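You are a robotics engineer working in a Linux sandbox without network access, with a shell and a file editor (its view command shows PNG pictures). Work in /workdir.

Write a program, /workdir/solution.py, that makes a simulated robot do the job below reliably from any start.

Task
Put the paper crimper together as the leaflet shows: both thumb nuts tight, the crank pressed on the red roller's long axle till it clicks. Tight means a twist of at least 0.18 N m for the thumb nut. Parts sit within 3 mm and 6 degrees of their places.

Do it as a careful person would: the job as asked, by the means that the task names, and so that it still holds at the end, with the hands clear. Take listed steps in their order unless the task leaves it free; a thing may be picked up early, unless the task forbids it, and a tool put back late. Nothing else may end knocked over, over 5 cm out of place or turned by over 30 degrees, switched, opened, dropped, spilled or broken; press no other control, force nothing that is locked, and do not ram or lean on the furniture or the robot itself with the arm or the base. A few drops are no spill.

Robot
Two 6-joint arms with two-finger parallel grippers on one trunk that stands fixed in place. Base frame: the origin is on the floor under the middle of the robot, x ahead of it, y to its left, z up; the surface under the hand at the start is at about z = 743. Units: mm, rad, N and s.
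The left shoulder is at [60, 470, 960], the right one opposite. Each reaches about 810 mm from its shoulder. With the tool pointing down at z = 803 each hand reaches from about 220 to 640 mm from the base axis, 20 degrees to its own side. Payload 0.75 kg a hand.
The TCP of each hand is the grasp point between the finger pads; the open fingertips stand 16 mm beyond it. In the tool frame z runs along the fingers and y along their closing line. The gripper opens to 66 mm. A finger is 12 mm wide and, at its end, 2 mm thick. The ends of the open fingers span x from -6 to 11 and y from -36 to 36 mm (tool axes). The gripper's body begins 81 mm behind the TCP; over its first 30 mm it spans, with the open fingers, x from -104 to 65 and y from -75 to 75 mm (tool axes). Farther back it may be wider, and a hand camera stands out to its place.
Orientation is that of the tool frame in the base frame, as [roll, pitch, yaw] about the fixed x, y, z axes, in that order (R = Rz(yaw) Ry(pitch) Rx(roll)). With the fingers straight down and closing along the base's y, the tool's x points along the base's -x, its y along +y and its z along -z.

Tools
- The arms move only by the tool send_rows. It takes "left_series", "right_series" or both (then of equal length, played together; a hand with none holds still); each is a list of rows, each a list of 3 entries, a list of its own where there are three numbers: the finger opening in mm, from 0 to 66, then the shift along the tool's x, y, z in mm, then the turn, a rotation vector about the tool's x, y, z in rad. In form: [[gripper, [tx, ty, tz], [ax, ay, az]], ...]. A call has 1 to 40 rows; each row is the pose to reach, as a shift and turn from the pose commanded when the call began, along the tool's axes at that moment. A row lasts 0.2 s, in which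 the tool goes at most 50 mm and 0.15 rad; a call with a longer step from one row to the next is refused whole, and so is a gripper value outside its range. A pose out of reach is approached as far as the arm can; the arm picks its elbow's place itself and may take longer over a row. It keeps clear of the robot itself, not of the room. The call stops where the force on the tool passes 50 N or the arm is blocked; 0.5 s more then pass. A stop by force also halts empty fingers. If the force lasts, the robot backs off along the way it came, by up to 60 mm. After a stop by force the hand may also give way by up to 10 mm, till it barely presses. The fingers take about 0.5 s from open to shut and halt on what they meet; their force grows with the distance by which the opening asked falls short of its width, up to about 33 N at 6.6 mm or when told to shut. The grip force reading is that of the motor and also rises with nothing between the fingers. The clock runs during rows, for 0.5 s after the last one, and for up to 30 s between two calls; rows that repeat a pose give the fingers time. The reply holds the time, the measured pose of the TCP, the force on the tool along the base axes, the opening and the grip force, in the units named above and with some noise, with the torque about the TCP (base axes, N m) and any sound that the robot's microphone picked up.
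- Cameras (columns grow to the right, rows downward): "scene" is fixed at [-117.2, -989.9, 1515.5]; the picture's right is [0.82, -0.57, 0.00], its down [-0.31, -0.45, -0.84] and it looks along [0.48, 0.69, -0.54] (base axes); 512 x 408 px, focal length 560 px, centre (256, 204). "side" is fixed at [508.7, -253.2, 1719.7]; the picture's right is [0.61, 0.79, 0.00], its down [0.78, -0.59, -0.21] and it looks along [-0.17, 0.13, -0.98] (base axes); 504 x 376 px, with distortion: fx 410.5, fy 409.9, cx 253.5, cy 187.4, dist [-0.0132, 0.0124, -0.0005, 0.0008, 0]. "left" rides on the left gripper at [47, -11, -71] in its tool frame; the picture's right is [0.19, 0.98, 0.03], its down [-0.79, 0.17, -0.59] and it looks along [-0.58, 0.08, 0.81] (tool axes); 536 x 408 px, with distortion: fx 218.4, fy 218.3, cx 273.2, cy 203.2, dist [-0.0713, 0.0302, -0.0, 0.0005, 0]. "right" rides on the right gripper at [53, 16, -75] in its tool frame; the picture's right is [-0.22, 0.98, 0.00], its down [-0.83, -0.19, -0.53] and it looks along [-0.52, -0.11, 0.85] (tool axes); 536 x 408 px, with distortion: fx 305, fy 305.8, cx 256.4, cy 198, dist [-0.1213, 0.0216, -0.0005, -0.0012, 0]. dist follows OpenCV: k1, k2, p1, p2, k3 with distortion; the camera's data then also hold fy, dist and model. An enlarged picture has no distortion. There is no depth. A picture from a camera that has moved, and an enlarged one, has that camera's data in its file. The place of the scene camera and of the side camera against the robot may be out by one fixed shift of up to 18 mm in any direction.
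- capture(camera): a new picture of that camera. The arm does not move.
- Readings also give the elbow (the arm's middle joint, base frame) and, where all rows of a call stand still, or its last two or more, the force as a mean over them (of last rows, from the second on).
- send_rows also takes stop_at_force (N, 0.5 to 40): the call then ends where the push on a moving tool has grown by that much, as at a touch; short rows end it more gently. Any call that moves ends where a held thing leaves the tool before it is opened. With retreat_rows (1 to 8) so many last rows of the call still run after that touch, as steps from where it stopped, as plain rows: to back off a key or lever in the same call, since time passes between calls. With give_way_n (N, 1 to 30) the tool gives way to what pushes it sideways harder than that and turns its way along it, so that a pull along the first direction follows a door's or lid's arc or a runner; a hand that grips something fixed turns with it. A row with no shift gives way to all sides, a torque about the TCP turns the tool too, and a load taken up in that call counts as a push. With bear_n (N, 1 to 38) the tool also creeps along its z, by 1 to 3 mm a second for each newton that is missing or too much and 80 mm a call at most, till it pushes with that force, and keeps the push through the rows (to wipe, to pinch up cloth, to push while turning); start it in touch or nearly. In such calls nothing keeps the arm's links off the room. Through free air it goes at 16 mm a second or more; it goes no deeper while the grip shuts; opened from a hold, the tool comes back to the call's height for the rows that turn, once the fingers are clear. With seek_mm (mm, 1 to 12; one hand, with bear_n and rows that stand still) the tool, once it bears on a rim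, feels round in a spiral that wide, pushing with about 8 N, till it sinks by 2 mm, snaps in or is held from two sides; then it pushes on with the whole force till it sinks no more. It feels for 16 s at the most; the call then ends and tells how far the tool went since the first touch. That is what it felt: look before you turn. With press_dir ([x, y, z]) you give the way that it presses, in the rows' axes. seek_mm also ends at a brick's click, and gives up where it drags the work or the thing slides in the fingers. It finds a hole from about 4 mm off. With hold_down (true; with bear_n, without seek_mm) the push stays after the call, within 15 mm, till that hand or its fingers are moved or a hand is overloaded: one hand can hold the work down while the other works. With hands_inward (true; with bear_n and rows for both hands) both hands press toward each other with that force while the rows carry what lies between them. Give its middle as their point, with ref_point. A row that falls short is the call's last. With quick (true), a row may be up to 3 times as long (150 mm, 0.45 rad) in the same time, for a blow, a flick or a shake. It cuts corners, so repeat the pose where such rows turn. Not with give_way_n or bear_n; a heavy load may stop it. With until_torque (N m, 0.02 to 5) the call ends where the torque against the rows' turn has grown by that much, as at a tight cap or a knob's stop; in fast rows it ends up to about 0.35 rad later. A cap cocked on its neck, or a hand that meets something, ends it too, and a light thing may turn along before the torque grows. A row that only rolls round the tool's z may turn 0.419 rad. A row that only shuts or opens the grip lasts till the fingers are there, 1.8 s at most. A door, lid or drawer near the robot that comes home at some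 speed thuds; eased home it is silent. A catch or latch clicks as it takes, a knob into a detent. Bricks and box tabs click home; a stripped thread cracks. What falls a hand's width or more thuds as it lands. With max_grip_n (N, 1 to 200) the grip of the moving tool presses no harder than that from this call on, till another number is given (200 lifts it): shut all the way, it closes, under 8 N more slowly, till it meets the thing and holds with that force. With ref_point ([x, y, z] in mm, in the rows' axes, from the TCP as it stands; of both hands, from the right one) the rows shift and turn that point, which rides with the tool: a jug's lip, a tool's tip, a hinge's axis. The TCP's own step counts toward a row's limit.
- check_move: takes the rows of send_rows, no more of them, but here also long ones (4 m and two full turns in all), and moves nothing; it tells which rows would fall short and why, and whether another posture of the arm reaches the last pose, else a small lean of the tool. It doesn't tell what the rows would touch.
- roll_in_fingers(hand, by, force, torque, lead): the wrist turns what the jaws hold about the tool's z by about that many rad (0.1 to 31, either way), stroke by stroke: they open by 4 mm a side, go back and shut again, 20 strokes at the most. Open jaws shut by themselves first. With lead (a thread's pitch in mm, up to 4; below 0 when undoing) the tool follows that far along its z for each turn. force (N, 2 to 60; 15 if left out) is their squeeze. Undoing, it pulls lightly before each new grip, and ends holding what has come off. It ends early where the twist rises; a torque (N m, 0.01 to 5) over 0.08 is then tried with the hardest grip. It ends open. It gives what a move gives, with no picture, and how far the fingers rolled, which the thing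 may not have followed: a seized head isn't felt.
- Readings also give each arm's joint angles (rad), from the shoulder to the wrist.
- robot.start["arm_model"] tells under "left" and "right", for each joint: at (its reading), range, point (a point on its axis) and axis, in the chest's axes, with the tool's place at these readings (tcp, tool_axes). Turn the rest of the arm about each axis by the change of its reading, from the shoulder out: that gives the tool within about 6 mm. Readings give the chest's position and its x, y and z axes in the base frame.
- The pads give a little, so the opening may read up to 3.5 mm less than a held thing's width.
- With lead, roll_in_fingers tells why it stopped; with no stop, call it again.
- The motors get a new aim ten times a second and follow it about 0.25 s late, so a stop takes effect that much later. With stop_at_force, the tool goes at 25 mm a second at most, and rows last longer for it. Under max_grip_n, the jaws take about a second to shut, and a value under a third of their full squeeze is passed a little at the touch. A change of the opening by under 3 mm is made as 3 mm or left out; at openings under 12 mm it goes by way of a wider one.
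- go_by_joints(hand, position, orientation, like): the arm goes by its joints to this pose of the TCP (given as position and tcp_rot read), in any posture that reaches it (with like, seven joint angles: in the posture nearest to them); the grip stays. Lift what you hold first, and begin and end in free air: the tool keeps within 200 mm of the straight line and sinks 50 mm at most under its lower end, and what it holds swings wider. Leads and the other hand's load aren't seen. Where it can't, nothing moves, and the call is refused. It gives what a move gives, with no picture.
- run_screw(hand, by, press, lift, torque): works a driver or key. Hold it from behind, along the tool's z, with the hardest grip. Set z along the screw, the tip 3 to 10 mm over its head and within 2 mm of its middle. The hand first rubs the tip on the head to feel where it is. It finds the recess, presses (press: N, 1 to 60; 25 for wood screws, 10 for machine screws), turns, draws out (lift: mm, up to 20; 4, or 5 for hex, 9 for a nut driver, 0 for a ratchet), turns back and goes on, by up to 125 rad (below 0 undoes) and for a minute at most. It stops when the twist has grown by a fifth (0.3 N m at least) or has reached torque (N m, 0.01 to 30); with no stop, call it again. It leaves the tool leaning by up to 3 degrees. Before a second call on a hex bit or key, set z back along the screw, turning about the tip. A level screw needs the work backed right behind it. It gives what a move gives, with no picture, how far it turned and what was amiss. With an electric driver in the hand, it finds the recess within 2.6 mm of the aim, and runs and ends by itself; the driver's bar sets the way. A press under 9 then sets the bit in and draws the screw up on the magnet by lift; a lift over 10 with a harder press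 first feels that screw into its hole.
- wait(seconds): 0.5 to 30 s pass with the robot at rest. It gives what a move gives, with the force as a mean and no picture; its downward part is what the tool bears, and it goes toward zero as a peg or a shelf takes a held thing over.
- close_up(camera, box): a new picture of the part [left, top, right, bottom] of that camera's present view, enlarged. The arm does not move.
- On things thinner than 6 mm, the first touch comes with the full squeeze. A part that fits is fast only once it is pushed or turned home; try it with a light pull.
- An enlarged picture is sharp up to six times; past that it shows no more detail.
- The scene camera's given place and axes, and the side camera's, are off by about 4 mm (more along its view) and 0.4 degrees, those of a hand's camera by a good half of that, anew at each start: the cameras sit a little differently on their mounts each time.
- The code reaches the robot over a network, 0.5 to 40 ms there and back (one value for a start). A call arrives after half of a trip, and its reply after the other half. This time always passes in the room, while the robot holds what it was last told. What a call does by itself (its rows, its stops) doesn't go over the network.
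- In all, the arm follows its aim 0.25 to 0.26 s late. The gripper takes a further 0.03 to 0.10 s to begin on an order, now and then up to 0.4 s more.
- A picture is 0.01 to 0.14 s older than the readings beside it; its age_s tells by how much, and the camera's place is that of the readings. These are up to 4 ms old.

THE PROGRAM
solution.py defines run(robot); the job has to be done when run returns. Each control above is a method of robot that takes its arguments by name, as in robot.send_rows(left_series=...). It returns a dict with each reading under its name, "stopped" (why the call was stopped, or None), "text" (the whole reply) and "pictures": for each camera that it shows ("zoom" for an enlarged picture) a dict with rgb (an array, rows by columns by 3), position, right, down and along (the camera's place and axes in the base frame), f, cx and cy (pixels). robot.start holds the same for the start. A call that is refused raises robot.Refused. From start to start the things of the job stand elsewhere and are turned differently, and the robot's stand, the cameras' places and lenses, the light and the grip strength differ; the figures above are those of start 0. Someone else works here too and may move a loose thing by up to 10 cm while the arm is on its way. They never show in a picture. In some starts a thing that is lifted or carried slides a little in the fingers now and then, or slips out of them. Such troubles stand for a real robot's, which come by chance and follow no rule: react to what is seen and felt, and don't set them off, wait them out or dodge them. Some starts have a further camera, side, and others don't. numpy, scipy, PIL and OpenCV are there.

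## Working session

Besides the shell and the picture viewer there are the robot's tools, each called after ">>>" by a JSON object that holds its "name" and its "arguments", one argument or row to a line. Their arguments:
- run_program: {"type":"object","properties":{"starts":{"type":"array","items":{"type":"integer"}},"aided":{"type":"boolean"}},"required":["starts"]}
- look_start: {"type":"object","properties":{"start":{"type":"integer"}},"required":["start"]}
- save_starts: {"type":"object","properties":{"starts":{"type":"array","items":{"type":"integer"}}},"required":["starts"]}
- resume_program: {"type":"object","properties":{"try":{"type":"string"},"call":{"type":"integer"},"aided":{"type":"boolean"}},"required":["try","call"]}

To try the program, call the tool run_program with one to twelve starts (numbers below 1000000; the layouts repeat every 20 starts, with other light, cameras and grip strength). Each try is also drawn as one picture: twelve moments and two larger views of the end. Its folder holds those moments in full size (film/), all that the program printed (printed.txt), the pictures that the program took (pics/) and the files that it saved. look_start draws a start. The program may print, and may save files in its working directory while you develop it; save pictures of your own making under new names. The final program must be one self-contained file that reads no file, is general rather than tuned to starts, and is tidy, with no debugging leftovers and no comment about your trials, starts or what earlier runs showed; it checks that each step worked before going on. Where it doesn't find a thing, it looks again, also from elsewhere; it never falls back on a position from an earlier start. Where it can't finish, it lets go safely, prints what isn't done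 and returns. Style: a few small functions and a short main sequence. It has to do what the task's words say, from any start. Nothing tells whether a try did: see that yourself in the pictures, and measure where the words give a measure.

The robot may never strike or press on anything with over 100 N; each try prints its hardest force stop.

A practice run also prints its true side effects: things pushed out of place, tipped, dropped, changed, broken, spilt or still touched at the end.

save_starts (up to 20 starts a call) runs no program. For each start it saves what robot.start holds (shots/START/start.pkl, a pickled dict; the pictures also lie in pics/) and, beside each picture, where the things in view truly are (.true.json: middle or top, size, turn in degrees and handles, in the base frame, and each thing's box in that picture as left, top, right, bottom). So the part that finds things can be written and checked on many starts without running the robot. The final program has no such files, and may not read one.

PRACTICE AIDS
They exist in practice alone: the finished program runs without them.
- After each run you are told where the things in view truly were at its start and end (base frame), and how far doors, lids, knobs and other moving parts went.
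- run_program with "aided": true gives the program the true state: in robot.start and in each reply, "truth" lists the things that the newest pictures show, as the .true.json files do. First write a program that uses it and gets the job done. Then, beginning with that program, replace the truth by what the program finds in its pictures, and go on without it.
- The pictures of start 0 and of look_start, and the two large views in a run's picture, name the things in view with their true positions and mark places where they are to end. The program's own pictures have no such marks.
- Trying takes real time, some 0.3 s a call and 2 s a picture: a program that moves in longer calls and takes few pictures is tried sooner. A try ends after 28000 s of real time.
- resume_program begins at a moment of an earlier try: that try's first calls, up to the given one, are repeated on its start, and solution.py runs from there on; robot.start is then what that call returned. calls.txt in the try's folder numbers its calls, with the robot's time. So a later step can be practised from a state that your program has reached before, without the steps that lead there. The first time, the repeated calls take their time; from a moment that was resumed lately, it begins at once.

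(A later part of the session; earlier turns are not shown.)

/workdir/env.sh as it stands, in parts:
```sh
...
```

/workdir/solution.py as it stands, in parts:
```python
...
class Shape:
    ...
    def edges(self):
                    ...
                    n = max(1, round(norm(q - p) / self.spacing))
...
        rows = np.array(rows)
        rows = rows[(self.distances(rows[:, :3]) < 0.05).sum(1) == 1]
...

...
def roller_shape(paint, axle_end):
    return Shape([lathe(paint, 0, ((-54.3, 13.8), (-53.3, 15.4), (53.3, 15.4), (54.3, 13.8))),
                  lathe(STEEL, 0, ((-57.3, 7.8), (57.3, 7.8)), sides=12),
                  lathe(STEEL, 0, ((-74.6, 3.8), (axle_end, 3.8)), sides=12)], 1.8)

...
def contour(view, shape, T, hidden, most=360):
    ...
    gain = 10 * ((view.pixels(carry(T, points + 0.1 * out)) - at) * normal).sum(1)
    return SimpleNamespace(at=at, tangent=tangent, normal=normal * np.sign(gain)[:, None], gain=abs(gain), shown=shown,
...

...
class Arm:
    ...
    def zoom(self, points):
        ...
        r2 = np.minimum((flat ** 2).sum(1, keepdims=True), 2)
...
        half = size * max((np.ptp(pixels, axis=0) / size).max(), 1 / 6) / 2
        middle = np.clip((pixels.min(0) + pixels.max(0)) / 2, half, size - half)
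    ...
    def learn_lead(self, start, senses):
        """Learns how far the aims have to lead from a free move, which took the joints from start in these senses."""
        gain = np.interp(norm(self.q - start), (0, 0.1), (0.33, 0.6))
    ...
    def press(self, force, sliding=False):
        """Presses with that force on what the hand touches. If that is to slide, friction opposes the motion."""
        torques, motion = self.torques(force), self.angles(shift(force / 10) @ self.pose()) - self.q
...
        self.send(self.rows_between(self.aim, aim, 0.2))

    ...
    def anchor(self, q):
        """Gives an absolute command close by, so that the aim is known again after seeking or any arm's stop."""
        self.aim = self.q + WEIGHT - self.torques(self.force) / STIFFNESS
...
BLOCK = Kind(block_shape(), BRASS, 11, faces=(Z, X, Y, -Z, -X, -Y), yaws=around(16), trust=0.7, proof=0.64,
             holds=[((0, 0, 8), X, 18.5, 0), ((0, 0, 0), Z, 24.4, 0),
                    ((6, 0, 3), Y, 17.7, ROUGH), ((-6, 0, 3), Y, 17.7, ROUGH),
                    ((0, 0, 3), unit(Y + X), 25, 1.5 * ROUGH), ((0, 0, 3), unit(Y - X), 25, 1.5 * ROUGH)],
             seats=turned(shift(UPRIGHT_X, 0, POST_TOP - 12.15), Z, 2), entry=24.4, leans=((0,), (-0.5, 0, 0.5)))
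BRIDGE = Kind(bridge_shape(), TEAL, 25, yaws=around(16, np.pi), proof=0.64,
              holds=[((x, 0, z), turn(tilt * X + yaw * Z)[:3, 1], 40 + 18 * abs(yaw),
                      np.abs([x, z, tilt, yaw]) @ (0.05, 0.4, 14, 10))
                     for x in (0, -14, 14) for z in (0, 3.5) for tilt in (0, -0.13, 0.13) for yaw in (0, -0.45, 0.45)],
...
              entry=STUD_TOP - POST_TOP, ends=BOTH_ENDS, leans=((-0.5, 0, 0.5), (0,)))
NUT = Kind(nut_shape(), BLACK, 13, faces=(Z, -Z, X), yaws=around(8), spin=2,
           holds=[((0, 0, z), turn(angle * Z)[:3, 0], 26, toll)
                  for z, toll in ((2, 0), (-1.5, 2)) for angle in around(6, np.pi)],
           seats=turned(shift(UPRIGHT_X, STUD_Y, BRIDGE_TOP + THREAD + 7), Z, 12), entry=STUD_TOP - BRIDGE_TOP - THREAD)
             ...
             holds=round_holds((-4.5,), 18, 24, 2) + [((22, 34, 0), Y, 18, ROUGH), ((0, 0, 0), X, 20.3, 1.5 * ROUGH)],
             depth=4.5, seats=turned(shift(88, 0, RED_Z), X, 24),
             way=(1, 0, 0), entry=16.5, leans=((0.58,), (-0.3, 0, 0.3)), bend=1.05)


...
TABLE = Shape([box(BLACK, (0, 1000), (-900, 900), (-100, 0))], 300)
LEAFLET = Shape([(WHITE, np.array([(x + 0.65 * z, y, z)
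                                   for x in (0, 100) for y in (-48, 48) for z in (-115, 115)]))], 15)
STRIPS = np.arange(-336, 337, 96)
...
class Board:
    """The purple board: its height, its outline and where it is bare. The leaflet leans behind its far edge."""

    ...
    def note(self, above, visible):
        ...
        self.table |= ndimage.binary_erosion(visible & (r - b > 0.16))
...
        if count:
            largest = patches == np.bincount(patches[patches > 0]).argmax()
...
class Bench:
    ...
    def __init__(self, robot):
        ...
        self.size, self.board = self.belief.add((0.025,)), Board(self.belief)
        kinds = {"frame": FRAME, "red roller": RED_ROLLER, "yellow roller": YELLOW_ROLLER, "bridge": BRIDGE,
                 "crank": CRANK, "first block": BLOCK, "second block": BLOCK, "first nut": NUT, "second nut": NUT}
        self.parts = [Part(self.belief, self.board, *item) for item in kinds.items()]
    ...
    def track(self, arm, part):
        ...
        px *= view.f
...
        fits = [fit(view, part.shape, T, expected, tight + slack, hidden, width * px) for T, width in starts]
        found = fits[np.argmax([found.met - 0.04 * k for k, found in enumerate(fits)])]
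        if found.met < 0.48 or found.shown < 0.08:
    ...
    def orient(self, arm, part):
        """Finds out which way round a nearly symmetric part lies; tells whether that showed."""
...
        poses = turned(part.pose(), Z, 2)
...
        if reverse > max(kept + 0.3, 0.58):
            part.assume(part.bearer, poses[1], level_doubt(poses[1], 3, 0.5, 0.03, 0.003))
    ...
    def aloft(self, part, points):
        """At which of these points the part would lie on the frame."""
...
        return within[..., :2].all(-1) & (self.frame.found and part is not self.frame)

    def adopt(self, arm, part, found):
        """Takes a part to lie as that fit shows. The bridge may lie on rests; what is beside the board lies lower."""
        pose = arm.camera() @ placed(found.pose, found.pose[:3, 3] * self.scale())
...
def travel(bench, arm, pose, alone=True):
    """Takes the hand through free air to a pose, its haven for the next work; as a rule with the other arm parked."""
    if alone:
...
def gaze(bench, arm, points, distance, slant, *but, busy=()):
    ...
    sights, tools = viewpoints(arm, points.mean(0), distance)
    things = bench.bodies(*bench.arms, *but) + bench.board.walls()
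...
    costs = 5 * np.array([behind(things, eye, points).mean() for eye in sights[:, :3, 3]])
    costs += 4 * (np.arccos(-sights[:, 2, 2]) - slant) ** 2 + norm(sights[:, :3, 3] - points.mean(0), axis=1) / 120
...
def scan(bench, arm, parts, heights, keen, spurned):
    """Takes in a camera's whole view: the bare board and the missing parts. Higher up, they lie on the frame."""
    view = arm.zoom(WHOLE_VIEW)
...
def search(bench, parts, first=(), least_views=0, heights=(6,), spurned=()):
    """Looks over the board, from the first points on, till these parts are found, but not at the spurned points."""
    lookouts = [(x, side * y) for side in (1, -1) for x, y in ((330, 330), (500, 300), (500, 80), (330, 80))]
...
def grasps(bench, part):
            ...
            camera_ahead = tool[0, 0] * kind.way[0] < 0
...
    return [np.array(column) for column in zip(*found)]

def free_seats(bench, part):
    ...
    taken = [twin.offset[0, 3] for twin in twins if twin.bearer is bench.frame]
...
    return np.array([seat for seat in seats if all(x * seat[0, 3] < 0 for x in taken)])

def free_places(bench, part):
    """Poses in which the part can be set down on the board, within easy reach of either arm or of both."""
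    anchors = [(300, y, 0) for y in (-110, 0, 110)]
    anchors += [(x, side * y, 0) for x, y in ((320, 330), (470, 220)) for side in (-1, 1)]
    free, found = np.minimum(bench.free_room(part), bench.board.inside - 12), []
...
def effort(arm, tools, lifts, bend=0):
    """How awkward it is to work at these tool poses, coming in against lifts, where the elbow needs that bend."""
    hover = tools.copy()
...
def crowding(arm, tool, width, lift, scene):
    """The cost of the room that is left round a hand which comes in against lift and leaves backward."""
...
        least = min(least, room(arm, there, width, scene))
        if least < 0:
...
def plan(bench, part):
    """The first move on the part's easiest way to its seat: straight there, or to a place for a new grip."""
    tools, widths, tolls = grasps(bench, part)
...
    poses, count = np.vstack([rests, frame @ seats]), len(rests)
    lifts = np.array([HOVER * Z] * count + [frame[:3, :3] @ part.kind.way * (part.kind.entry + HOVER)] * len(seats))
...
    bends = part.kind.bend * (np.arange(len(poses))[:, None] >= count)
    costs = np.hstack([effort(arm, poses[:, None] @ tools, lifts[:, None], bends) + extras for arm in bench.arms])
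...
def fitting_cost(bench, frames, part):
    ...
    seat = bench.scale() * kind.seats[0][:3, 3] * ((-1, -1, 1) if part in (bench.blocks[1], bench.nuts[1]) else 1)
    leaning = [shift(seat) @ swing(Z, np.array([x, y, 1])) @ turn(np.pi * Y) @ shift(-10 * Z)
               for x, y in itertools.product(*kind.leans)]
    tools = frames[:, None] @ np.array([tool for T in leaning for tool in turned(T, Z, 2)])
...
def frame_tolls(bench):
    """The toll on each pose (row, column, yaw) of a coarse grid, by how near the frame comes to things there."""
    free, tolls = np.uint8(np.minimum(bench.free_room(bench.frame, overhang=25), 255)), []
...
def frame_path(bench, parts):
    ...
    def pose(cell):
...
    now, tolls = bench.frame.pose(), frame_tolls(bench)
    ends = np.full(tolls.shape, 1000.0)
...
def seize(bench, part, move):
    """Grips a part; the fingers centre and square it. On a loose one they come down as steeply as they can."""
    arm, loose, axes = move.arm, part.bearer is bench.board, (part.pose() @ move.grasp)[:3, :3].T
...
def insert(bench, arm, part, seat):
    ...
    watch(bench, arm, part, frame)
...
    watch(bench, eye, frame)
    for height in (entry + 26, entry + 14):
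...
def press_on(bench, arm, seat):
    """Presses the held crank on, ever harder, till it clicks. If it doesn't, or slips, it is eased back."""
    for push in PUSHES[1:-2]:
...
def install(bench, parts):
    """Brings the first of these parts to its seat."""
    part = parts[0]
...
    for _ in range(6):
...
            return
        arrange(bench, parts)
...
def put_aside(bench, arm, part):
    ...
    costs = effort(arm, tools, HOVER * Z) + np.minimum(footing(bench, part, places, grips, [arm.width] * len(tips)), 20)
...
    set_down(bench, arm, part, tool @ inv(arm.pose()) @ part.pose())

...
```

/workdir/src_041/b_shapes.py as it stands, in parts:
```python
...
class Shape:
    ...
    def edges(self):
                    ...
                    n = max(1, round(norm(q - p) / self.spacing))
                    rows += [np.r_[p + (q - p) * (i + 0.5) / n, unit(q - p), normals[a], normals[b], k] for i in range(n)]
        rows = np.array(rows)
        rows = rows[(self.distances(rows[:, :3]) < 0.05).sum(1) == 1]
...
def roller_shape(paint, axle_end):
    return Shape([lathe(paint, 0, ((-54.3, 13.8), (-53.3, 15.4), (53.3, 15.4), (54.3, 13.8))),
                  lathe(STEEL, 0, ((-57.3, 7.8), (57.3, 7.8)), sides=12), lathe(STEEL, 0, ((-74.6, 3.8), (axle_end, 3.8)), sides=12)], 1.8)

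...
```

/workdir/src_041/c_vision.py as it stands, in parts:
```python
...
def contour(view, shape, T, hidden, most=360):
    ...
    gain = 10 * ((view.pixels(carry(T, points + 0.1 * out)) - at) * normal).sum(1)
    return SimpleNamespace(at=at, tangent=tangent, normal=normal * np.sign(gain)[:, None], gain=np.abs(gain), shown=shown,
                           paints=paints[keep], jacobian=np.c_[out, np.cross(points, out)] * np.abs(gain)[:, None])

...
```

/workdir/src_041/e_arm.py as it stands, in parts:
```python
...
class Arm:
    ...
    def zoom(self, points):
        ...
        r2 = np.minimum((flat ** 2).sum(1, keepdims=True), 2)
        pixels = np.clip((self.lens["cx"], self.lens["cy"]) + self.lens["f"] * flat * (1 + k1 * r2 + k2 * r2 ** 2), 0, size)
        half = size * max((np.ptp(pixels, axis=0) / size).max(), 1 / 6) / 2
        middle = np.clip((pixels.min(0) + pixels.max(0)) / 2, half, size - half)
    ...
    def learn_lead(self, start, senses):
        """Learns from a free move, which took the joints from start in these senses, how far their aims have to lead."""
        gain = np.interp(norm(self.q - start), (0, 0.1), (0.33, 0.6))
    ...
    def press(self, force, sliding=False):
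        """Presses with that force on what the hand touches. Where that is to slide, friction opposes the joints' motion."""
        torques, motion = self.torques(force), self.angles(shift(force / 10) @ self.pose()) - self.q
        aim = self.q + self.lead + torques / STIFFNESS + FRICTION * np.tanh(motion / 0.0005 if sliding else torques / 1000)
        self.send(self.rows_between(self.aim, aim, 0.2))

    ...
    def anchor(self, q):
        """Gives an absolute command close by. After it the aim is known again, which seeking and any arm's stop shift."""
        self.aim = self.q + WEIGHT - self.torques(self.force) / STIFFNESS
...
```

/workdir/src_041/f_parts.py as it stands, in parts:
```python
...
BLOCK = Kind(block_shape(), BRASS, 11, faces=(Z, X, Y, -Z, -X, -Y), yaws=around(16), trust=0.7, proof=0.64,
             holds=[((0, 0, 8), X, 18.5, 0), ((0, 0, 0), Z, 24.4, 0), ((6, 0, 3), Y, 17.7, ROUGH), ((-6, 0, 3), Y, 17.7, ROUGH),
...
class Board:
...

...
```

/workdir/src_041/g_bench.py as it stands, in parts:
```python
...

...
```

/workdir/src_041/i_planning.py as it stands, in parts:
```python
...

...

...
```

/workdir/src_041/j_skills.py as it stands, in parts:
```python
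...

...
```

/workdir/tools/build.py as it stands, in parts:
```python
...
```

View /workdir/view/a.png

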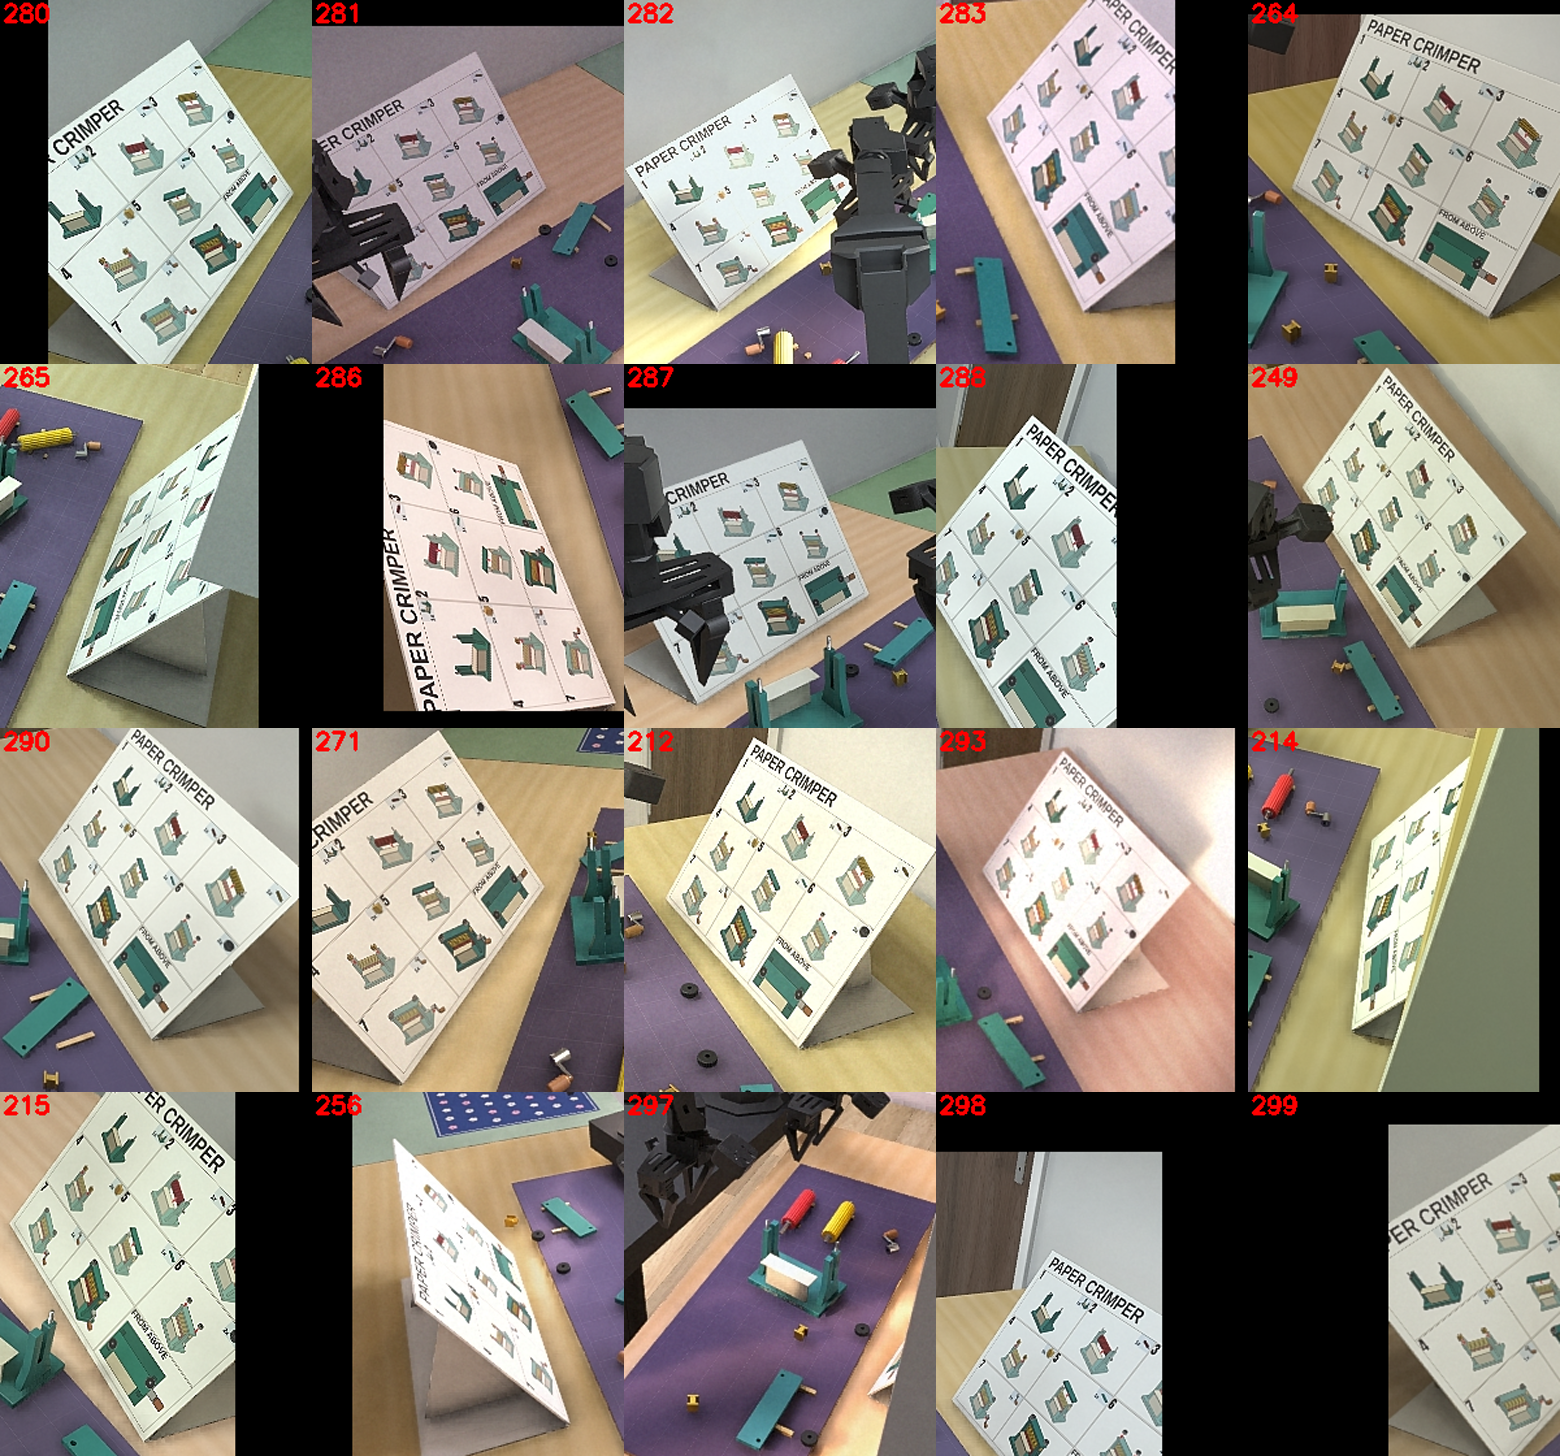

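```bash
. /workdir/env.sh; cd /workdir; diff -rq src src_041; cat > exp/tidy.py <<'E'
import sys; sys.path+=['tools']
from ed import *
sub('''                    rows += [np.r_[p + (q - p) * (i + 0.5) / n, unit(q - p), normals[a], normals[b], k] for i in range(n)]
''','''                    points = [p + (q - p) * (i + 0.5) / n for i in range(n)]
                    rows += [np.r_[point, unit(q - p), normals[a], normals[b], k] for point in points]
''')
sub('''sides=12), lathe(STEEL, 0, ((-74.6''','''sides=12),
                  lathe(STEEL, 0, ((-74.6''')
sub('''gain=np.abs(gain), shown=shown,
                           paints=paints[keep], jacobian=np.c_[out, np.cross(points, out)] * np.abs(gain)[:, None])''',
'''gain=abs(gain), shown=shown,
                           paints=paints[keep], jacobian=np.c_[out, np.cross(points, out)] * abs(gain)[:, None])''')
sub('''        pixels = np.clip((self.lens["cx"], self.lens["cy"]) + self.lens["f"] * flat * (1 + k1 * r2 + k2 * r2 ** 2), 0, size)
''','''        centre = self.lens["cx"], self.lens["cy"]
        pixels = np.clip(centre + self.lens["f"] * flat * (1 + k1 * r2 + k2 * r2 ** 2), 0, size)
''')
sub("Learns from a free move, which took the joints from start in these senses, how far their aims have to lead.",
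    "Learns how far the aims have to lead from a free move, which took the joints from start in these senses.")
sub("Presses with that force on what the hand touches. Where that is to slide, friction opposes the joints' motion.",
    "Presses with that force on what the hand touches. If that is to slide, friction opposes the motion.")
sub('''        aim = self.q + self.lead + torques / STIFFNESS + FRICTION * np.tanh(motion / 0.0005 if sliding else torques / 1000)
''','''        senses = np.tanh(motion / 0.0005 if sliding else torques / 1000)
        aim = self.q + self.lead + torques / STIFFNESS + FRICTION * senses
''')
sub("Gives an absolute command close by. After it the aim is known again, which seeking and any arm's stop shift.",
    "Gives an absolute command close by, so that the aim is known again after seeking or any arm's stop.")
sub('''             holds=[((0, 0, 8), X, 18.5, 0), ((0, 0, 0), Z, 24.4, 0), ((6, 0, 3), Y, 17.7, ROUGH), ((-6, 0, 3), Y, 17.7, ROUGH),
''','''             holds=[((0, 0, 8), X, 18.5, 0), ((0, 0, 0), Z, 24.4, 0),
                    ((6, 0, 3), Y, 17.7, ROUGH), ((-6, 0, 3), Y, 17.7, ROUGH),
''')
sub('''40 + 18 * abs(yaw), np.abs([x, z, tilt, yaw]) @ (0.05, 0.4, 14, 10))
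                     for x in (0, -14, 14) for z in (0, 3.5) for tilt in (0, -0.13, 0.13) for yaw in (0, -0.45, 0.45)], depth=7,
              seats=turned(shift((POST_TOP + 4.1) * Z), Z, 2), entry=STUD_TOP - POST_TOP, ends=BOTH_ENDS, leans=((-0.5, 0, 0.5), (0,)))
''','''40 + 18 * abs(yaw),
                      np.abs([x, z, tilt, yaw]) @ (0.05, 0.4, 14, 10))
                     for x in (0, -14, 14) for z in (0, 3.5) for tilt in (0, -0.13, 0.13) for yaw in (0, -0.45, 0.45)],
              depth=7, seats=turned(shift((POST_TOP + 4.1) * Z), Z, 2),
              entry=STUD_TOP - POST_TOP, ends=BOTH_ENDS, leans=((-0.5, 0, 0.5), (0,)))
''')
sub('''26, toll) for z, toll in''','''26, toll)
                  for z, toll in''')
sub(''' depth=4.5,
             seats=turned(shift(88, 0, RED_Z), X, 24), way=(1, 0, 0),''','''
             depth=4.5, seats=turned(shift(88, 0, RED_Z), X, 24),
             way=(1, 0, 0),''')
sub('''LEAFLET = Shape([(WHITE, np.array([(x + 0.65 * z, y, z) for x in (0, 100) for y''','''LEAFLET = Shape([(WHITE, np.array([(x + 0.65 * z, y, z)
                                   for x in (0, 100) for y''')
sub("The leaflet leans somewhere behind its far edge.","The leaflet leans behind its far edge.")
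sub('''        patches, count = ndimage.label(ndimage.binary_dilation(ndimage.binary_opening(self.bare, iterations=3), iterations=2))
''','''        solid = ndimage.binary_opening(self.bare, iterations=3)
        patches, count = ndimage.label(ndimage.binary_dilation(solid, iterations=2))
''')
sub(''' "bridge": BRIDGE, "crank": CRANK,
                 "first block"''',''' "bridge": BRIDGE,
                 "crank": CRANK, "first block"''')
sub('''        starts = [(expected, 0.6 * blur + 0.4), (expected, 0.6 * blur + 1.6)]
        starts += [(T, 1.5) for T in slide(view, part.shape, part.kind.paint, [expected], hidden, (2.5 * blur + 8) * px)]
''','''        shifted = slide(view, part.shape, part.kind.paint, [expected], hidden, (2.5 * blur + 8) * px)
        starts = [(expected, 0.6 * blur + 0.4), (expected, 0.6 * blur + 1.6)] + [(T, 1.5) for T in shifted]
''')
sub("Finds out which way round a part lies that looks nearly the same after half a turn; tells whether that showed.",
    "Finds out which way round a nearly symmetric part lies; tells whether that showed.")
sub('''        poses = turned(part.pose(), Z, 2)
        kept, reverse = self.rate(arm, part, poses, lambda points: part.shape.distances(points * (-1, -1, 1)).min(1) < 1)
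''','''        def symmetric(points):
            return part.shape.distances(points * (-1, -1, 1)).min(1) < 1
        poses = turned(part.pose(), Z, 2)
        kept, reverse = self.rate(arm, part, poses, symmetric)
''')
sub('''        within = (abs(carry(inv(self.sized(self.frame.pose())), points)) < FRAME.shape.corners.max(0) + 3)[..., :2].all(-1)
        return within & (''','''        within = abs(carry(inv(self.sized(self.frame.pose())), points)) < FRAME.shape.corners.max(0) + 3
        return within[..., :2].all(-1) & (''')
sub("Takes a part to lie as that fit shows it. The bridge may lie on rests; what is beside the board lies lower.",
    "Takes a part to lie as that fit shows. The bridge may lie on rests; what is beside the board lies lower.")
sub("Takes the hand through free air to a pose, its haven for the work that follows; as a rule with the other arm parked.",
    "Takes the hand through free air to a pose, its haven for the next work; as a rule with the other arm parked.")
sub('''    things = bench.bodies(*bench.arms, *but) + bench.board.walls() + [(other.hand(other.width), tool) for tool in busy[:1]]
''','''    things = bench.bodies(*bench.arms, *but) + bench.board.walls()
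    things += [(other.hand(other.width), tool) for tool in busy[:1]]
''')
sub("Takes in a camera's whole view: the bare board, and the parts that are missing. Higher up, they lie on the frame.",
    "Takes in a camera's whole view: the bare board and the missing parts. Higher up, they lie on the frame.")
sub("Looks over the board, beginning at the first points, until these parts are found, but not at the spurned points.",
    "Looks over the board, from the first points on, till these parts are found, but not at the spurned points.")
sub('''            found.append((tool @ shift(-2.5, 0, kind.depth - FINGERTIP[0]), bench.scale() * width, toll + 3 * camera_ahead))
''','''            tool = tool @ shift(-2.5, 0, kind.depth - FINGERTIP[0])
            found.append((tool, bench.scale() * width, toll + 3 * camera_ahead))
''')
sub('''    seats = [side @ placed(seat, bench.scale() * seat[:3, 3]) for side in turned(np.eye(4), Z, 1 + len(twins)) for seat in part.kind.seats]
''','''    sides = turned(np.eye(4), Z, 1 + len(twins))
    seats = [side @ placed(seat, bench.scale() * seat[:3, 3]) for side in sides for seat in part.kind.seats]
''')
sub('''    anchors = [(300, y, 0) for y in (-110, 0, 110)] + [(x, side''','''    anchors = [(300, y, 0) for y in (-110, 0, 110)]
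    anchors += [(x, side''')
sub("How awkward it is to work at these tool poses, coming in against lifts, best with the elbow bent at least that much.",
    "How awkward it is to work at these tool poses, coming in against lifts, where the elbow needs that bend.")
sub('''    least = FAR
    for there in [shift(d * unit(lift)) @ tool for d in (0, 10, 5, 20, 40)] + [tool @ shift(-d * Z) for d in (10, 25, HOVER)]:
''','''    least, way_in = FAR, [shift(d * unit(lift)) @ tool for d in (0, 10, 5, 20, 40)]
    for there in way_in + [tool @ shift(-d * Z) for d in (10, 25, HOVER)]:
''')
sub("The first move on the part's easiest way to its seat: straight there, or to a place where it can be gripped anew.",
    "The first move on the part's easiest way to its seat: straight there, or to a place for a new grip.")
sub('''    rests, seats, frame = np.array([part.pose(), *free_places(bench, part)]), free_seats(bench, part), bench.frame.pose()
''','''    rests = np.array([part.pose(), *free_places(bench, part)])
    seats, frame = free_seats(bench, part), bench.frame.pose()
''')
sub('''    extras = tolls + np.vstack([footing(bench, part, rests, tools, widths), [np.where(tolls < ROUGH, 0, np.inf)] * len(seats)])
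''','''    unfit = np.where(tolls < ROUGH, 0, np.inf)
    extras = tolls + np.vstack([footing(bench, part, rests, tools, widths), [unfit] * len(seats)])
''')
sub('''shift(-10 * Z) for x, y in itertools.product(*kind.leans)]''','''shift(-10 * Z)
               for x, y in itertools.product(*kind.leans)]''')
sub("The toll on passing through each pose (row, column, yaw) of a coarse grid, by how near the frame comes to things.",
    "The toll on each pose (row, column, yaw) of a coarse grid, by how near the frame comes to things there.")
sub('''        return bench.board.pose() @ shift(GRID[STRIDE * cell[0], STRIDE * cell[1]]) @ turn(around(YAW_STEPS)[cell[2]] * Z)
''','''        row, column, yaw = cell
        return bench.board.pose() @ shift(GRID[STRIDE * row, STRIDE * column]) @ turn(around(YAW_STEPS)[yaw] * Z)
''')
sub("Grips a part; the fingers centre and square it. On a loose one they come down as steeply as their plane allows.",
    "Grips a part; the fingers centre and square it. On a loose one they come down as steeply as they can.")
sub('''    eye = stand_by(bench, arm, part, frame.pose() @ shift(entry * way) @ seat, [tool_at(entry + h) for h in (0, -entry, HOVER)])
''','''    busy = [tool_at(height) for height in (entry, 0, entry + HOVER)]
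    eye = stand_by(bench, arm, part, frame.pose() @ shift(entry * way) @ seat, busy)
''')
sub("Presses the held crank on, ever harder, till it clicks. If it doesn't, or slides in the fingers, it is eased back.",
    "Presses the held crank on, ever harder, till it clicks. If it doesn't, or slips, it is eased back.")
sub('''    part = parts[0]
    for _ in range(6):
        if part.found and part.bearer is bench.frame and sits(bench, part, np.linspace(0, THREAD * (part.kind is NUT), 3)):
''','''    part = parts[0]
    sunk = np.linspace(0, THREAD * (part.kind is NUT), 3)
    for _ in range(6):
        if part.found and part.bearer is bench.frame and sits(bench, part, sunk):
''')
sub('''    tool = cheapest(tools, costs + 10 * abs(tips), lambda tool: room(arm, tool, OPEN, scene) > 3, "place to set it down")
''','''    costs += 10 * abs(tips)
    tool = cheapest(tools, costs, lambda tool: room(arm, tool, OPEN, scene) > 3, "place to set it down")
''')
E
python exp/tidy.py; awk 'length>120{print FILENAME":"FNR": "$0}' src/*.py; python tools/build.py; python - <<'E'
import ast,re,builtins,collections
s=open('/workdir/solution.py').read(); t=ast.parse(s)
words=collections.Counter(re.findall(r'\w+',s))
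names=set()
for n in ast.walk(t):
    if isinstance(n,(ast.FunctionDef,ast.ClassDef)): names.add(n.name)
    if isinstance(n,ast.Name) and isinstance(n.ctx,ast.Store): names.add(n.id)
    if isinstance(n,ast.Attribute) and isinstance(n.ctx,ast.Store): names.add(n.attr)
    if isinstance(n,ast.arg): names.add(n.arg)
print('unused',[n for n in names if words[n]<2])
print('longest',sorted([(n.end_lineno-n.lineno+1,n.name) for n in ast.walk(t) if isinstance(n,ast.FunctionDef)])[-6:])
print(re.findall(r'.*(?:print|open\(|pickle|truth|trial).*',s))
E
```

```text
1822 lines
unused ['run']
longest [(25, 'plan'), (25, 'scan'), (25, 'seize'), (27, 'tighten'), (30, 'fit'), (48, 'insert')]
['        def footprint(other):', '            cv2.polylines(cv2.fillConvexPoly(free, footprint(part), 1), [footprint(part)], True, 1, 7)', '                cv2.fillConvexPoly(free, footprint(other), 0)', '            print(f"Trouble: {trouble}")', '        print("Not fitted: " + ", ".join(part.name for part in to_do))']
```

>>> {"name": "run_program", "arguments": {
  "starts": [1004,1005,1009,1011,1012,1014,1015,1016,1019,1000]
}}

```text
start 1004: the program ran to its end; ended at 1439 s after 888 calls; force stops 0; side effects: none; picture: runs/042_start1004/film.png
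truly, at the start (base frame, mm): crimper frame middle [424.0, 5.0, 805.0], turned -133.0 degrees; red fluted roller middle [356.0, 230.0, 755.0], turned 7.0 degrees; yellow fluted roller middle [442.0, 241.0, 755.0], turned 0.0 degrees; bearing block middle [461.0, -88.0, 753.0], turned 12.0 degrees; bearing block middle [561.0, -1.0, 753.0], turned 61.0 degrees; top bridge middle [544.0, -207.0, 752.0], turned -89.0 degrees; thumb nut middle [445.0, -293.0, 747.0], turned -79.0 degrees; thumb nut middle [407.0, -294.0, 747.0], turned -144.0 degrees; hand crank middle [555.0, 225.0, 749.0], turned 24.0 degrees; purple project board middle [445.0, 11.0, 740.0], turned -89.0 degrees
truly, at the end (base frame, mm): crimper frame middle [347.0, -25.0, 805.0], turned 100.0 degrees; red fluted roller middle [345.0, -16.0, 792.0], turned 10.0 degrees; yellow fluted roller middle [346.0, -26.0, 821.0], turned -170.0 degrees; bearing block middle [336.0, 37.0, 836.0], turned -80.0 degrees; bearing block middle [358.0, -87.0, 836.0], turned -80.0 degrees; top bridge middle [347.0, -26.0, 853.0], turned -80.0 degrees; thumb nut middle [324.0, 35.0, 864.0], turned 82.0 degrees; thumb nut middle [369.0, -85.0, 864.0], turned -60.0 degrees; hand crank middle [331.0, 71.0, 776.0], turned 10.0 degrees
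Trouble: the first block isn't where it was

start 1005: the program ran to its end; ended at 1446 s after 919 calls; force stops 0; side effects: none; picture: runs/042_start1005/film.png
truly, at the start (base frame, mm): crimper frame middle [449.0, -101.0, 811.0], turned 59.0 degrees; red fluted roller middle [456.0, 128.0, 761.0], turned -8.0 degrees; yellow fluted roller middle [541.0, 116.0, 761.0], turned -56.0 degrees; bearing block middle [328.0, 32.0, 748.0], turned -159.0 degrees; bearing block middle [453.0, -399.0, 759.0], turned -36.0 degrees; top bridge middle [526.0, -337.0, 759.0], turned -104.0 degrees; thumb nut middle [326.0, -360.0, 754.0], turned -70.0 degrees; thumb nut middle [465.0, -337.0, 754.0], turned 172.0 degrees; hand crank middle [626.0, 106.0, 756.0], turned 92.0 degrees; purple project board middle [487.0, -104.0, 747.0], turned -104.0 degrees
truly, at the end (base frame, mm): crimper frame middle [418.0, -119.0, 811.0], turned 118.0 degrees; red fluted roller middle [414.0, -111.0, 798.0], turned 28.0 degrees; yellow fluted roller middle [418.0, -119.0, 826.0], turned 28.0 degrees; bearing block middle [447.0, -174.0, 841.0], turned -62.0 degrees; bearing block middle [389.0, -64.0, 841.0], turned -62.0 degrees; top bridge middle [418.0, -119.0, 858.0], turned -62.0 degrees; thumb nut middle [379.0, -70.0, 868.0], turned -96.0 degrees; thumb nut middle [457.0, -169.0, 868.0], turned 104.0 degrees; hand crank middle [360.0, -41.0, 802.0], turned -152.0 degrees
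Trouble: not found: crank
Trouble: the second block isn't where it was

start 1009: the program ran to its end; ended at 1108 s after 706 calls; force stops 0; side effects: none; picture: runs/042_start1009/film.png
truly, at the start (base frame, mm): crimper frame middle [453.0, -51.0, 815.0], turned -12.0 degrees; red fluted roller middle [377.0, 222.0, 765.0], turned 19.0 degrees; yellow fluted roller middle [292.0, 202.0, 765.0], turned 22.0 degrees; bearing block middle [349.0, -300.0, 762.0], turned 73.0 degrees; bearing block middle [477.0, -177.0, 762.0], turned -39.0 degrees; top bridge middle [528.0, -214.0, 762.0], turned -83.0 degrees; thumb nut middle [294.0, -115.0, 757.0], turned 127.0 degrees; thumb nut middle [346.0, -213.0, 757.0], turned -124.0 degrees; hand crank middle [470.0, 252.0, 759.0], turned 70.0 degrees; purple project board middle [405.0, -7.0, 750.0], turned -83.0 degrees; crimper leaflet middle [682.0, 58.0, 874.0], turned -81.0 degrees
truly, at the end (base frame, mm): crimper frame middle [375.0, -33.0, 815.0], turned 114.0 degrees; red fluted roller middle [372.0, -25.0, 802.0], turned 25.0 degrees; yellow fluted roller middle [376.0, -33.0, 831.0], turned -156.0 degrees; bearing block middle [401.0, -91.0, 846.0], turned 114.0 degrees; bearing block middle [349.0, 24.0, 846.0], turned -66.0 degrees; top bridge middle [375.0, -33.0, 863.0], turned -65.0 degrees; thumb nut middle [339.0, 20.0, 874.0], turned 102.0 degrees; thumb nut middle [412.0, -86.0, 874.0], turned -104.0 degrees; hand crank middle [335.0, 56.0, 786.0], turned 24.0 degrees

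start 1011: the program ran to its end; ended at 1241 s after 798 calls; force stops 0; side effects: none; picture: runs/042_start1011/film.png
truly, at the start (base frame, mm): crimper frame middle [541.0, -9.0, 805.0], turned -64.0 degrees; red fluted roller middle [329.0, 211.0, 754.0], turned 13.0 degrees; yellow fluted roller middle [413.0, 235.0, 754.0], turned 10.0 degrees; bearing block middle [440.0, -4.0, 752.0], turned 174.0 degrees; bearing block middle [645.0, -230.0, 752.0], turned -69.0 degrees; top bridge middle [584.0, -214.0, 749.0], turned 51.0 degrees; thumb nut middle [299.0, 55.0, 747.0], turned -62.0 degrees; thumb nut middle [363.0, -229.0, 747.0], turned 89.0 degrees; hand crank middle [499.0, 268.0, 748.0], turned 148.0 degrees; purple project board middle [452.0, 6.0, 739.0], turned -80.0 degrees
truly, at the end (base frame, mm): crimper frame middle [352.0, -84.0, 805.0], turned 107.0 degrees; red fluted roller middle [349.0, -75.0, 792.0], turned 17.0 degrees; yellow fluted roller middle [351.0, -84.0, 821.0], turned -163.0 degrees; bearing block middle [333.0, -23.0, 836.0], turned 107.0 degrees; bearing block middle [371.0, -145.0, 836.0], turned -73.0 degrees; top bridge middle [352.0, -83.0, 853.0], turned -73.0 degrees; thumb nut middle [322.0, -26.0, 864.0], turned 5.0 degrees; thumb nut middle [382.0, -141.0, 864.0], turned 145.0 degrees; hand crank middle [327.0, 11.0, 776.0], turned 17.0 degrees
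Trouble: the fingers don't get round the bridge
Trouble: the fingers don't get round the bridge

start 1012: the program ran to its end; ended at 1138 s after 713 calls; force stops 0; side effects: none; picture: runs/042_start1012/film.png
truly, at the start (base frame, mm): crimper frame middle [320.0, -46.0, 806.0], turned 80.0 degrees; red fluted roller middle [323.0, 237.0, 755.0], turned 9.0 degrees; yellow fluted roller middle [411.0, 250.0, 755.0], turned 2.0 degrees; bearing block middle [459.0, 141.0, 753.0], turned 121.0 degrees; bearing block middle [445.0, -128.0, 753.0], turned 20.0 degrees; top bridge middle [533.0, -217.0, 752.0], turned 76.0 degrees; thumb nut middle [544.0, 64.0, 747.0], turned -54.0 degrees; thumb nut middle [516.0, -76.0, 747.0], turned -55.0 degrees; hand crank middle [518.0, 255.0, 749.0], turned -73.0 degrees; purple project board middle [420.0, 15.0, 740.0], turned -88.0 degrees; crimper leaflet middle [720.0, 137.0, 864.0], turned -84.0 degrees
truly, at the end (base frame, mm): crimper frame middle [315.0, 12.0, 806.0], turned 107.0 degrees; red fluted roller middle [313.0, 21.0, 793.0], turned 17.0 degrees; yellow fluted roller middle [315.0, 11.0, 822.0], turned 17.0 degrees; bearing block middle [297.0, 73.0, 838.0], turned 107.0 degrees; bearing block middle [334.0, -50.0, 838.0], turned -73.0 degrees; top bridge middle [315.0, 12.0, 856.0], turned 107.0 degrees; thumb nut middle [346.0, -47.0, 866.0], turned -88.0 degrees; thumb nut middle [285.0, 70.0, 866.0], turned 6.0 degrees; hand crank middle [271.0, 102.0, 797.0], turned -163.0 degrees

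start 1014: the program ran to its end; ended at 1097 s after 749 calls; force stops 0; side effects: none; picture: runs/042_start1014/film.png
truly, at the start (base frame, mm): crimper frame middle [455.0, 18.0, 820.0], turned 175.0 degrees; red fluted roller middle [370.0, 292.0, 769.0], turned -175.0 degrees; yellow fluted roller middle [284.0, 267.0, 769.0], turned 129.0 degrees; bearing block middle [397.0, 182.0, 766.0], turned 142.0 degrees; bearing block middle [512.0, -239.0, 766.0], turned -111.0 degrees; top bridge middle [549.0, -149.0, 765.0], turned -80.0 degrees; thumb nut middle [318.0, 62.0, 761.0], turned 23.0 degrees; thumb nut middle [422.0, -241.0, 761.0], turned -29.0 degrees; hand crank middle [459.0, 286.0, 763.0], turned -161.0 degrees; purple project board middle [412.0, 58.0, 753.0], turned -80.0 degrees
truly, at the end (base frame, mm): crimper frame middle [335.0, -59.0, 820.0], turned 118.0 degrees; red fluted roller middle [331.0, -51.0, 807.0], turned 28.0 degrees; yellow fluted roller middle [335.0, -59.0, 837.0], turned 28.0 degrees; bearing block middle [304.0, -2.0, 853.0], turned 118.0 degrees; bearing block middle [366.0, -117.0, 853.0], turned -62.0 degrees; top bridge middle [335.0, -59.0, 870.0], turned -62.0 degrees; thumb nut middle [294.0, -7.0, 881.0], turned 15.0 degrees; thumb nut middle [377.0, -111.0, 881.0], turned -15.0 degrees; hand crank middle [273.0, 22.0, 802.0], turned -152.0 degrees
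Trouble: the second nut isn't where it was

start 1015: the program ran to its end; ended at 1837 s after 1212 calls; force stops 0; side effects: none; picture: runs/042_start1015/film.png
truly, at the start (base frame, mm): crimper frame middle [507.0, -47.0, 808.0], turned -76.0 degrees; red fluted roller middle [305.0, 144.0, 756.0], turned 10.0 degrees; yellow fluted roller middle [393.0, 159.0, 756.0], turned 2.0 degrees; bearing block middle [381.0, 27.0, 754.0], turned 84.0 degrees; bearing block middle [420.0, -93.0, 754.0], turned 159.0 degrees; top bridge middle [531.0, -281.0, 753.0], turned -84.0 degrees; thumb nut middle [445.0, -223.0, 748.0], turned -97.0 degrees; thumb nut middle [392.0, -201.0, 748.0], turned -146.0 degrees; hand crank middle [477.0, 155.0, 750.0], turned -140.0 degrees; purple project board middle [407.0, -79.0, 741.0], turned -87.0 degrees
truly, at the end (base frame, mm): crimper frame middle [323.0, -85.0, 808.0], turned 121.0 degrees; red fluted roller middle [318.0, -77.0, 795.0], turned 31.0 degrees; yellow fluted roller middle [323.0, -85.0, 825.0], turned 31.0 degrees; bearing block middle [290.0, -29.0, 841.0], turned 121.0 degrees; bearing block middle [356.0, -141.0, 841.0], turned 121.0 degrees; top bridge middle [324.0, -86.0, 858.0], turned -59.0 degrees; thumb nut middle [279.0, -35.0, 869.0], turned -28.0 degrees; thumb nut middle [367.0, -136.0, 869.0], turned -99.0 degrees; hand crank middle [286.0, 10.0, 799.0], turned 31.0 degrees
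Trouble: the left arm stopped: out of reach
Trouble: the left arm stopped: out of reach
Trouble: the left arm stopped: out of reach
Trouble: the left arm stopped: out of reach
Trouble: the second nut isn't where it was

start 1016: the program ran to its end; ended at 691 s after 419 calls; force stops 0; side effects: none; picture: runs/042_start1016/film.png
truly, at the start (base frame, mm): crimper frame middle [317.0, -143.0, 805.0], turned -155.0 degrees; red fluted roller middle [287.0, 31.0, 757.0], turned -10.0 degrees; yellow fluted roller middle [370.0, 19.0, 757.0], turned -66.0 degrees; bearing block middle [425.0, -484.0, 743.0], turned 61.0 degrees; bearing block middle [248.0, -292.0, 754.0], turned -1.0 degrees; top bridge middle [343.0, -409.0, 754.0], turned -89.0 degrees; thumb nut middle [429.0, -277.0, 749.0], turned 175.0 degrees; thumb nut middle [417.0, -392.0, 749.0], turned -142.0 degrees; hand crank middle [448.0, -18.0, 751.0], turned 10.0 degrees; purple project board middle [315.0, -196.0, 742.0], turned -104.0 degrees; crimper leaflet middle [624.0, -205.0, 867.0], turned -106.0 degrees
truly, at the end (base frame, mm): crimper frame middle [272.0, -103.0, 805.0], turned -135.0 degrees; red fluted roller middle [265.0, -109.0, 793.0], turned 135.0 degrees; yellow fluted roller middle [272.0, -103.0, 820.0], turned 135.0 degrees; bearing block middle [425.0, -484.0, 743.0], turned 61.0 degrees; bearing block middle [218.0, -239.0, 754.0], turned -9.0 degrees; top bridge middle [343.0, -409.0, 754.0], turned -89.0 degrees; thumb nut middle [429.0, -277.0, 749.0], turned 175.0 degrees; thumb nut middle [417.0, -392.0, 749.0], turned -142.0 degrees; hand crank middle [448.0, -18.0, 751.0], turned 10.0 degrees; purple project board middle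 [315.0, -196.0, 742.0], turned -104.0 degrees
Trouble: the first block isn't where it was
Trouble: the right arm stopped: out of reach
Trouble: the right arm stopped: out of reach
Trouble: no hand can take the part to its seat
Trouble: the right arm stopped: out of reach
Trouble: the right arm stopped: out of reach
Not fitted: first block, second block, bridge, first nut, second nut, crank

start 1019: the program ran to its end; ended at 1180 s after 745 calls; force stops 0; side effects: none; picture: runs/042_start1019/film.png
truly, at the start (base frame, mm): crimper frame middle [384.0, 52.0, 803.0], turned 10.0 degrees; red fluted roller middle [401.0, 299.0, 753.0], turned 170.0 degrees; yellow fluted roller middle [488.0, 293.0, 753.0], turned 43.0 degrees; bearing block middle [348.0, -102.0, 750.0], turned -77.0 degrees; bearing block middle [463.0, -12.0, 750.0], turned 42.0 degrees; top bridge middle [489.0, -171.0, 750.0], turned 81.0 degrees; thumb nut middle [537.0, -178.0, 745.0], turned 135.0 degrees; thumb nut middle [568.0, -118.0, 745.0], turned 15.0 degrees; hand crank middle [570.0, 270.0, 747.0], turned 4.0 degrees; purple project board middle [448.0, 65.0, 738.0], turned -100.0 degrees; crimper leaflet middle [751.0, 54.0, 863.0], turned -92.0 degrees
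truly, at the end (base frame, mm): crimper frame middle [331.0, 5.0, 803.0], turned 97.0 degrees; red fluted roller middle [330.0, 14.0, 791.0], turned 7.0 degrees; yellow fluted roller middle [331.0, 5.0, 819.0], turned -173.0 degrees; bearing block middle [339.0, -58.0, 835.0], turned -83.0 degrees; bearing block middle [323.0, 68.0, 835.0], turned 97.0 degrees; top bridge middle [332.0, 5.0, 852.0], turned 97.0 degrees; thumb nut middle [351.0, -57.0, 862.0], turned -108.0 degrees; thumb nut middle [312.0, 67.0, 862.0], turned 107.0 degrees; hand crank middle [320.0, 102.0, 774.0], turned 7.0 degrees

start 1000: the program ran to its end; ended at 1275 s after 831 calls; force stops 0; side effects: none; picture: runs/042_start1000/film.png
truly, at the start (base frame, mm): crimper frame middle [386.0, -377.0, 817.0], turned 109.0 degrees; red fluted roller middle [386.0, 82.0, 767.0], turned 1.0 degrees; yellow fluted roller middle [473.0, 81.0, 766.0], turned 46.0 degrees; bearing block middle [556.0, -370.0, 764.0], turned -26.0 degrees; bearing block middle [438.0, -292.0, 764.0], turned -23.0 degrees; top bridge middle [503.0, -364.0, 764.0], turned 80.0 degrees; thumb nut middle [517.0, -86.0, 759.0], turned -68.0 degrees; thumb nut middle [536.0, -208.0, 759.0], turned 166.0 degrees; hand crank middle [559.0, 76.0, 761.0], turned 37.0 degrees; purple project board middle [446.0, -148.0, 751.0], turned -97.0 degrees
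truly, at the end (base frame, mm): crimper frame middle [373.0, -123.0, 817.0], turned 119.0 degrees; red fluted roller middle [369.0, -115.0, 804.0], turned 29.0 degrees; yellow fluted roller middle [373.0, -124.0, 833.0], turned -151.0 degrees; bearing block middle [343.0, -68.0, 848.0], turned -61.0 degrees; bearing block middle [405.0, -179.0, 848.0], turned -61.0 degrees; top bridge middle [373.0, -124.0, 865.0], turned 119.0 degrees; thumb nut middle [414.0, -173.0, 876.0], turned -49.0 degrees; thumb nut middle [332.0, -73.0, 876.0], turned -136.0 degrees; hand crank middle [325.0, -39.0, 788.0], turned -151.0 degrees
```

```bash
. /workdir/env.sh; cd /workdir; cp -r src src_042; cp solution.py old/solution_042.py; python tools/build.py dev
```

```text
1960 lines
```

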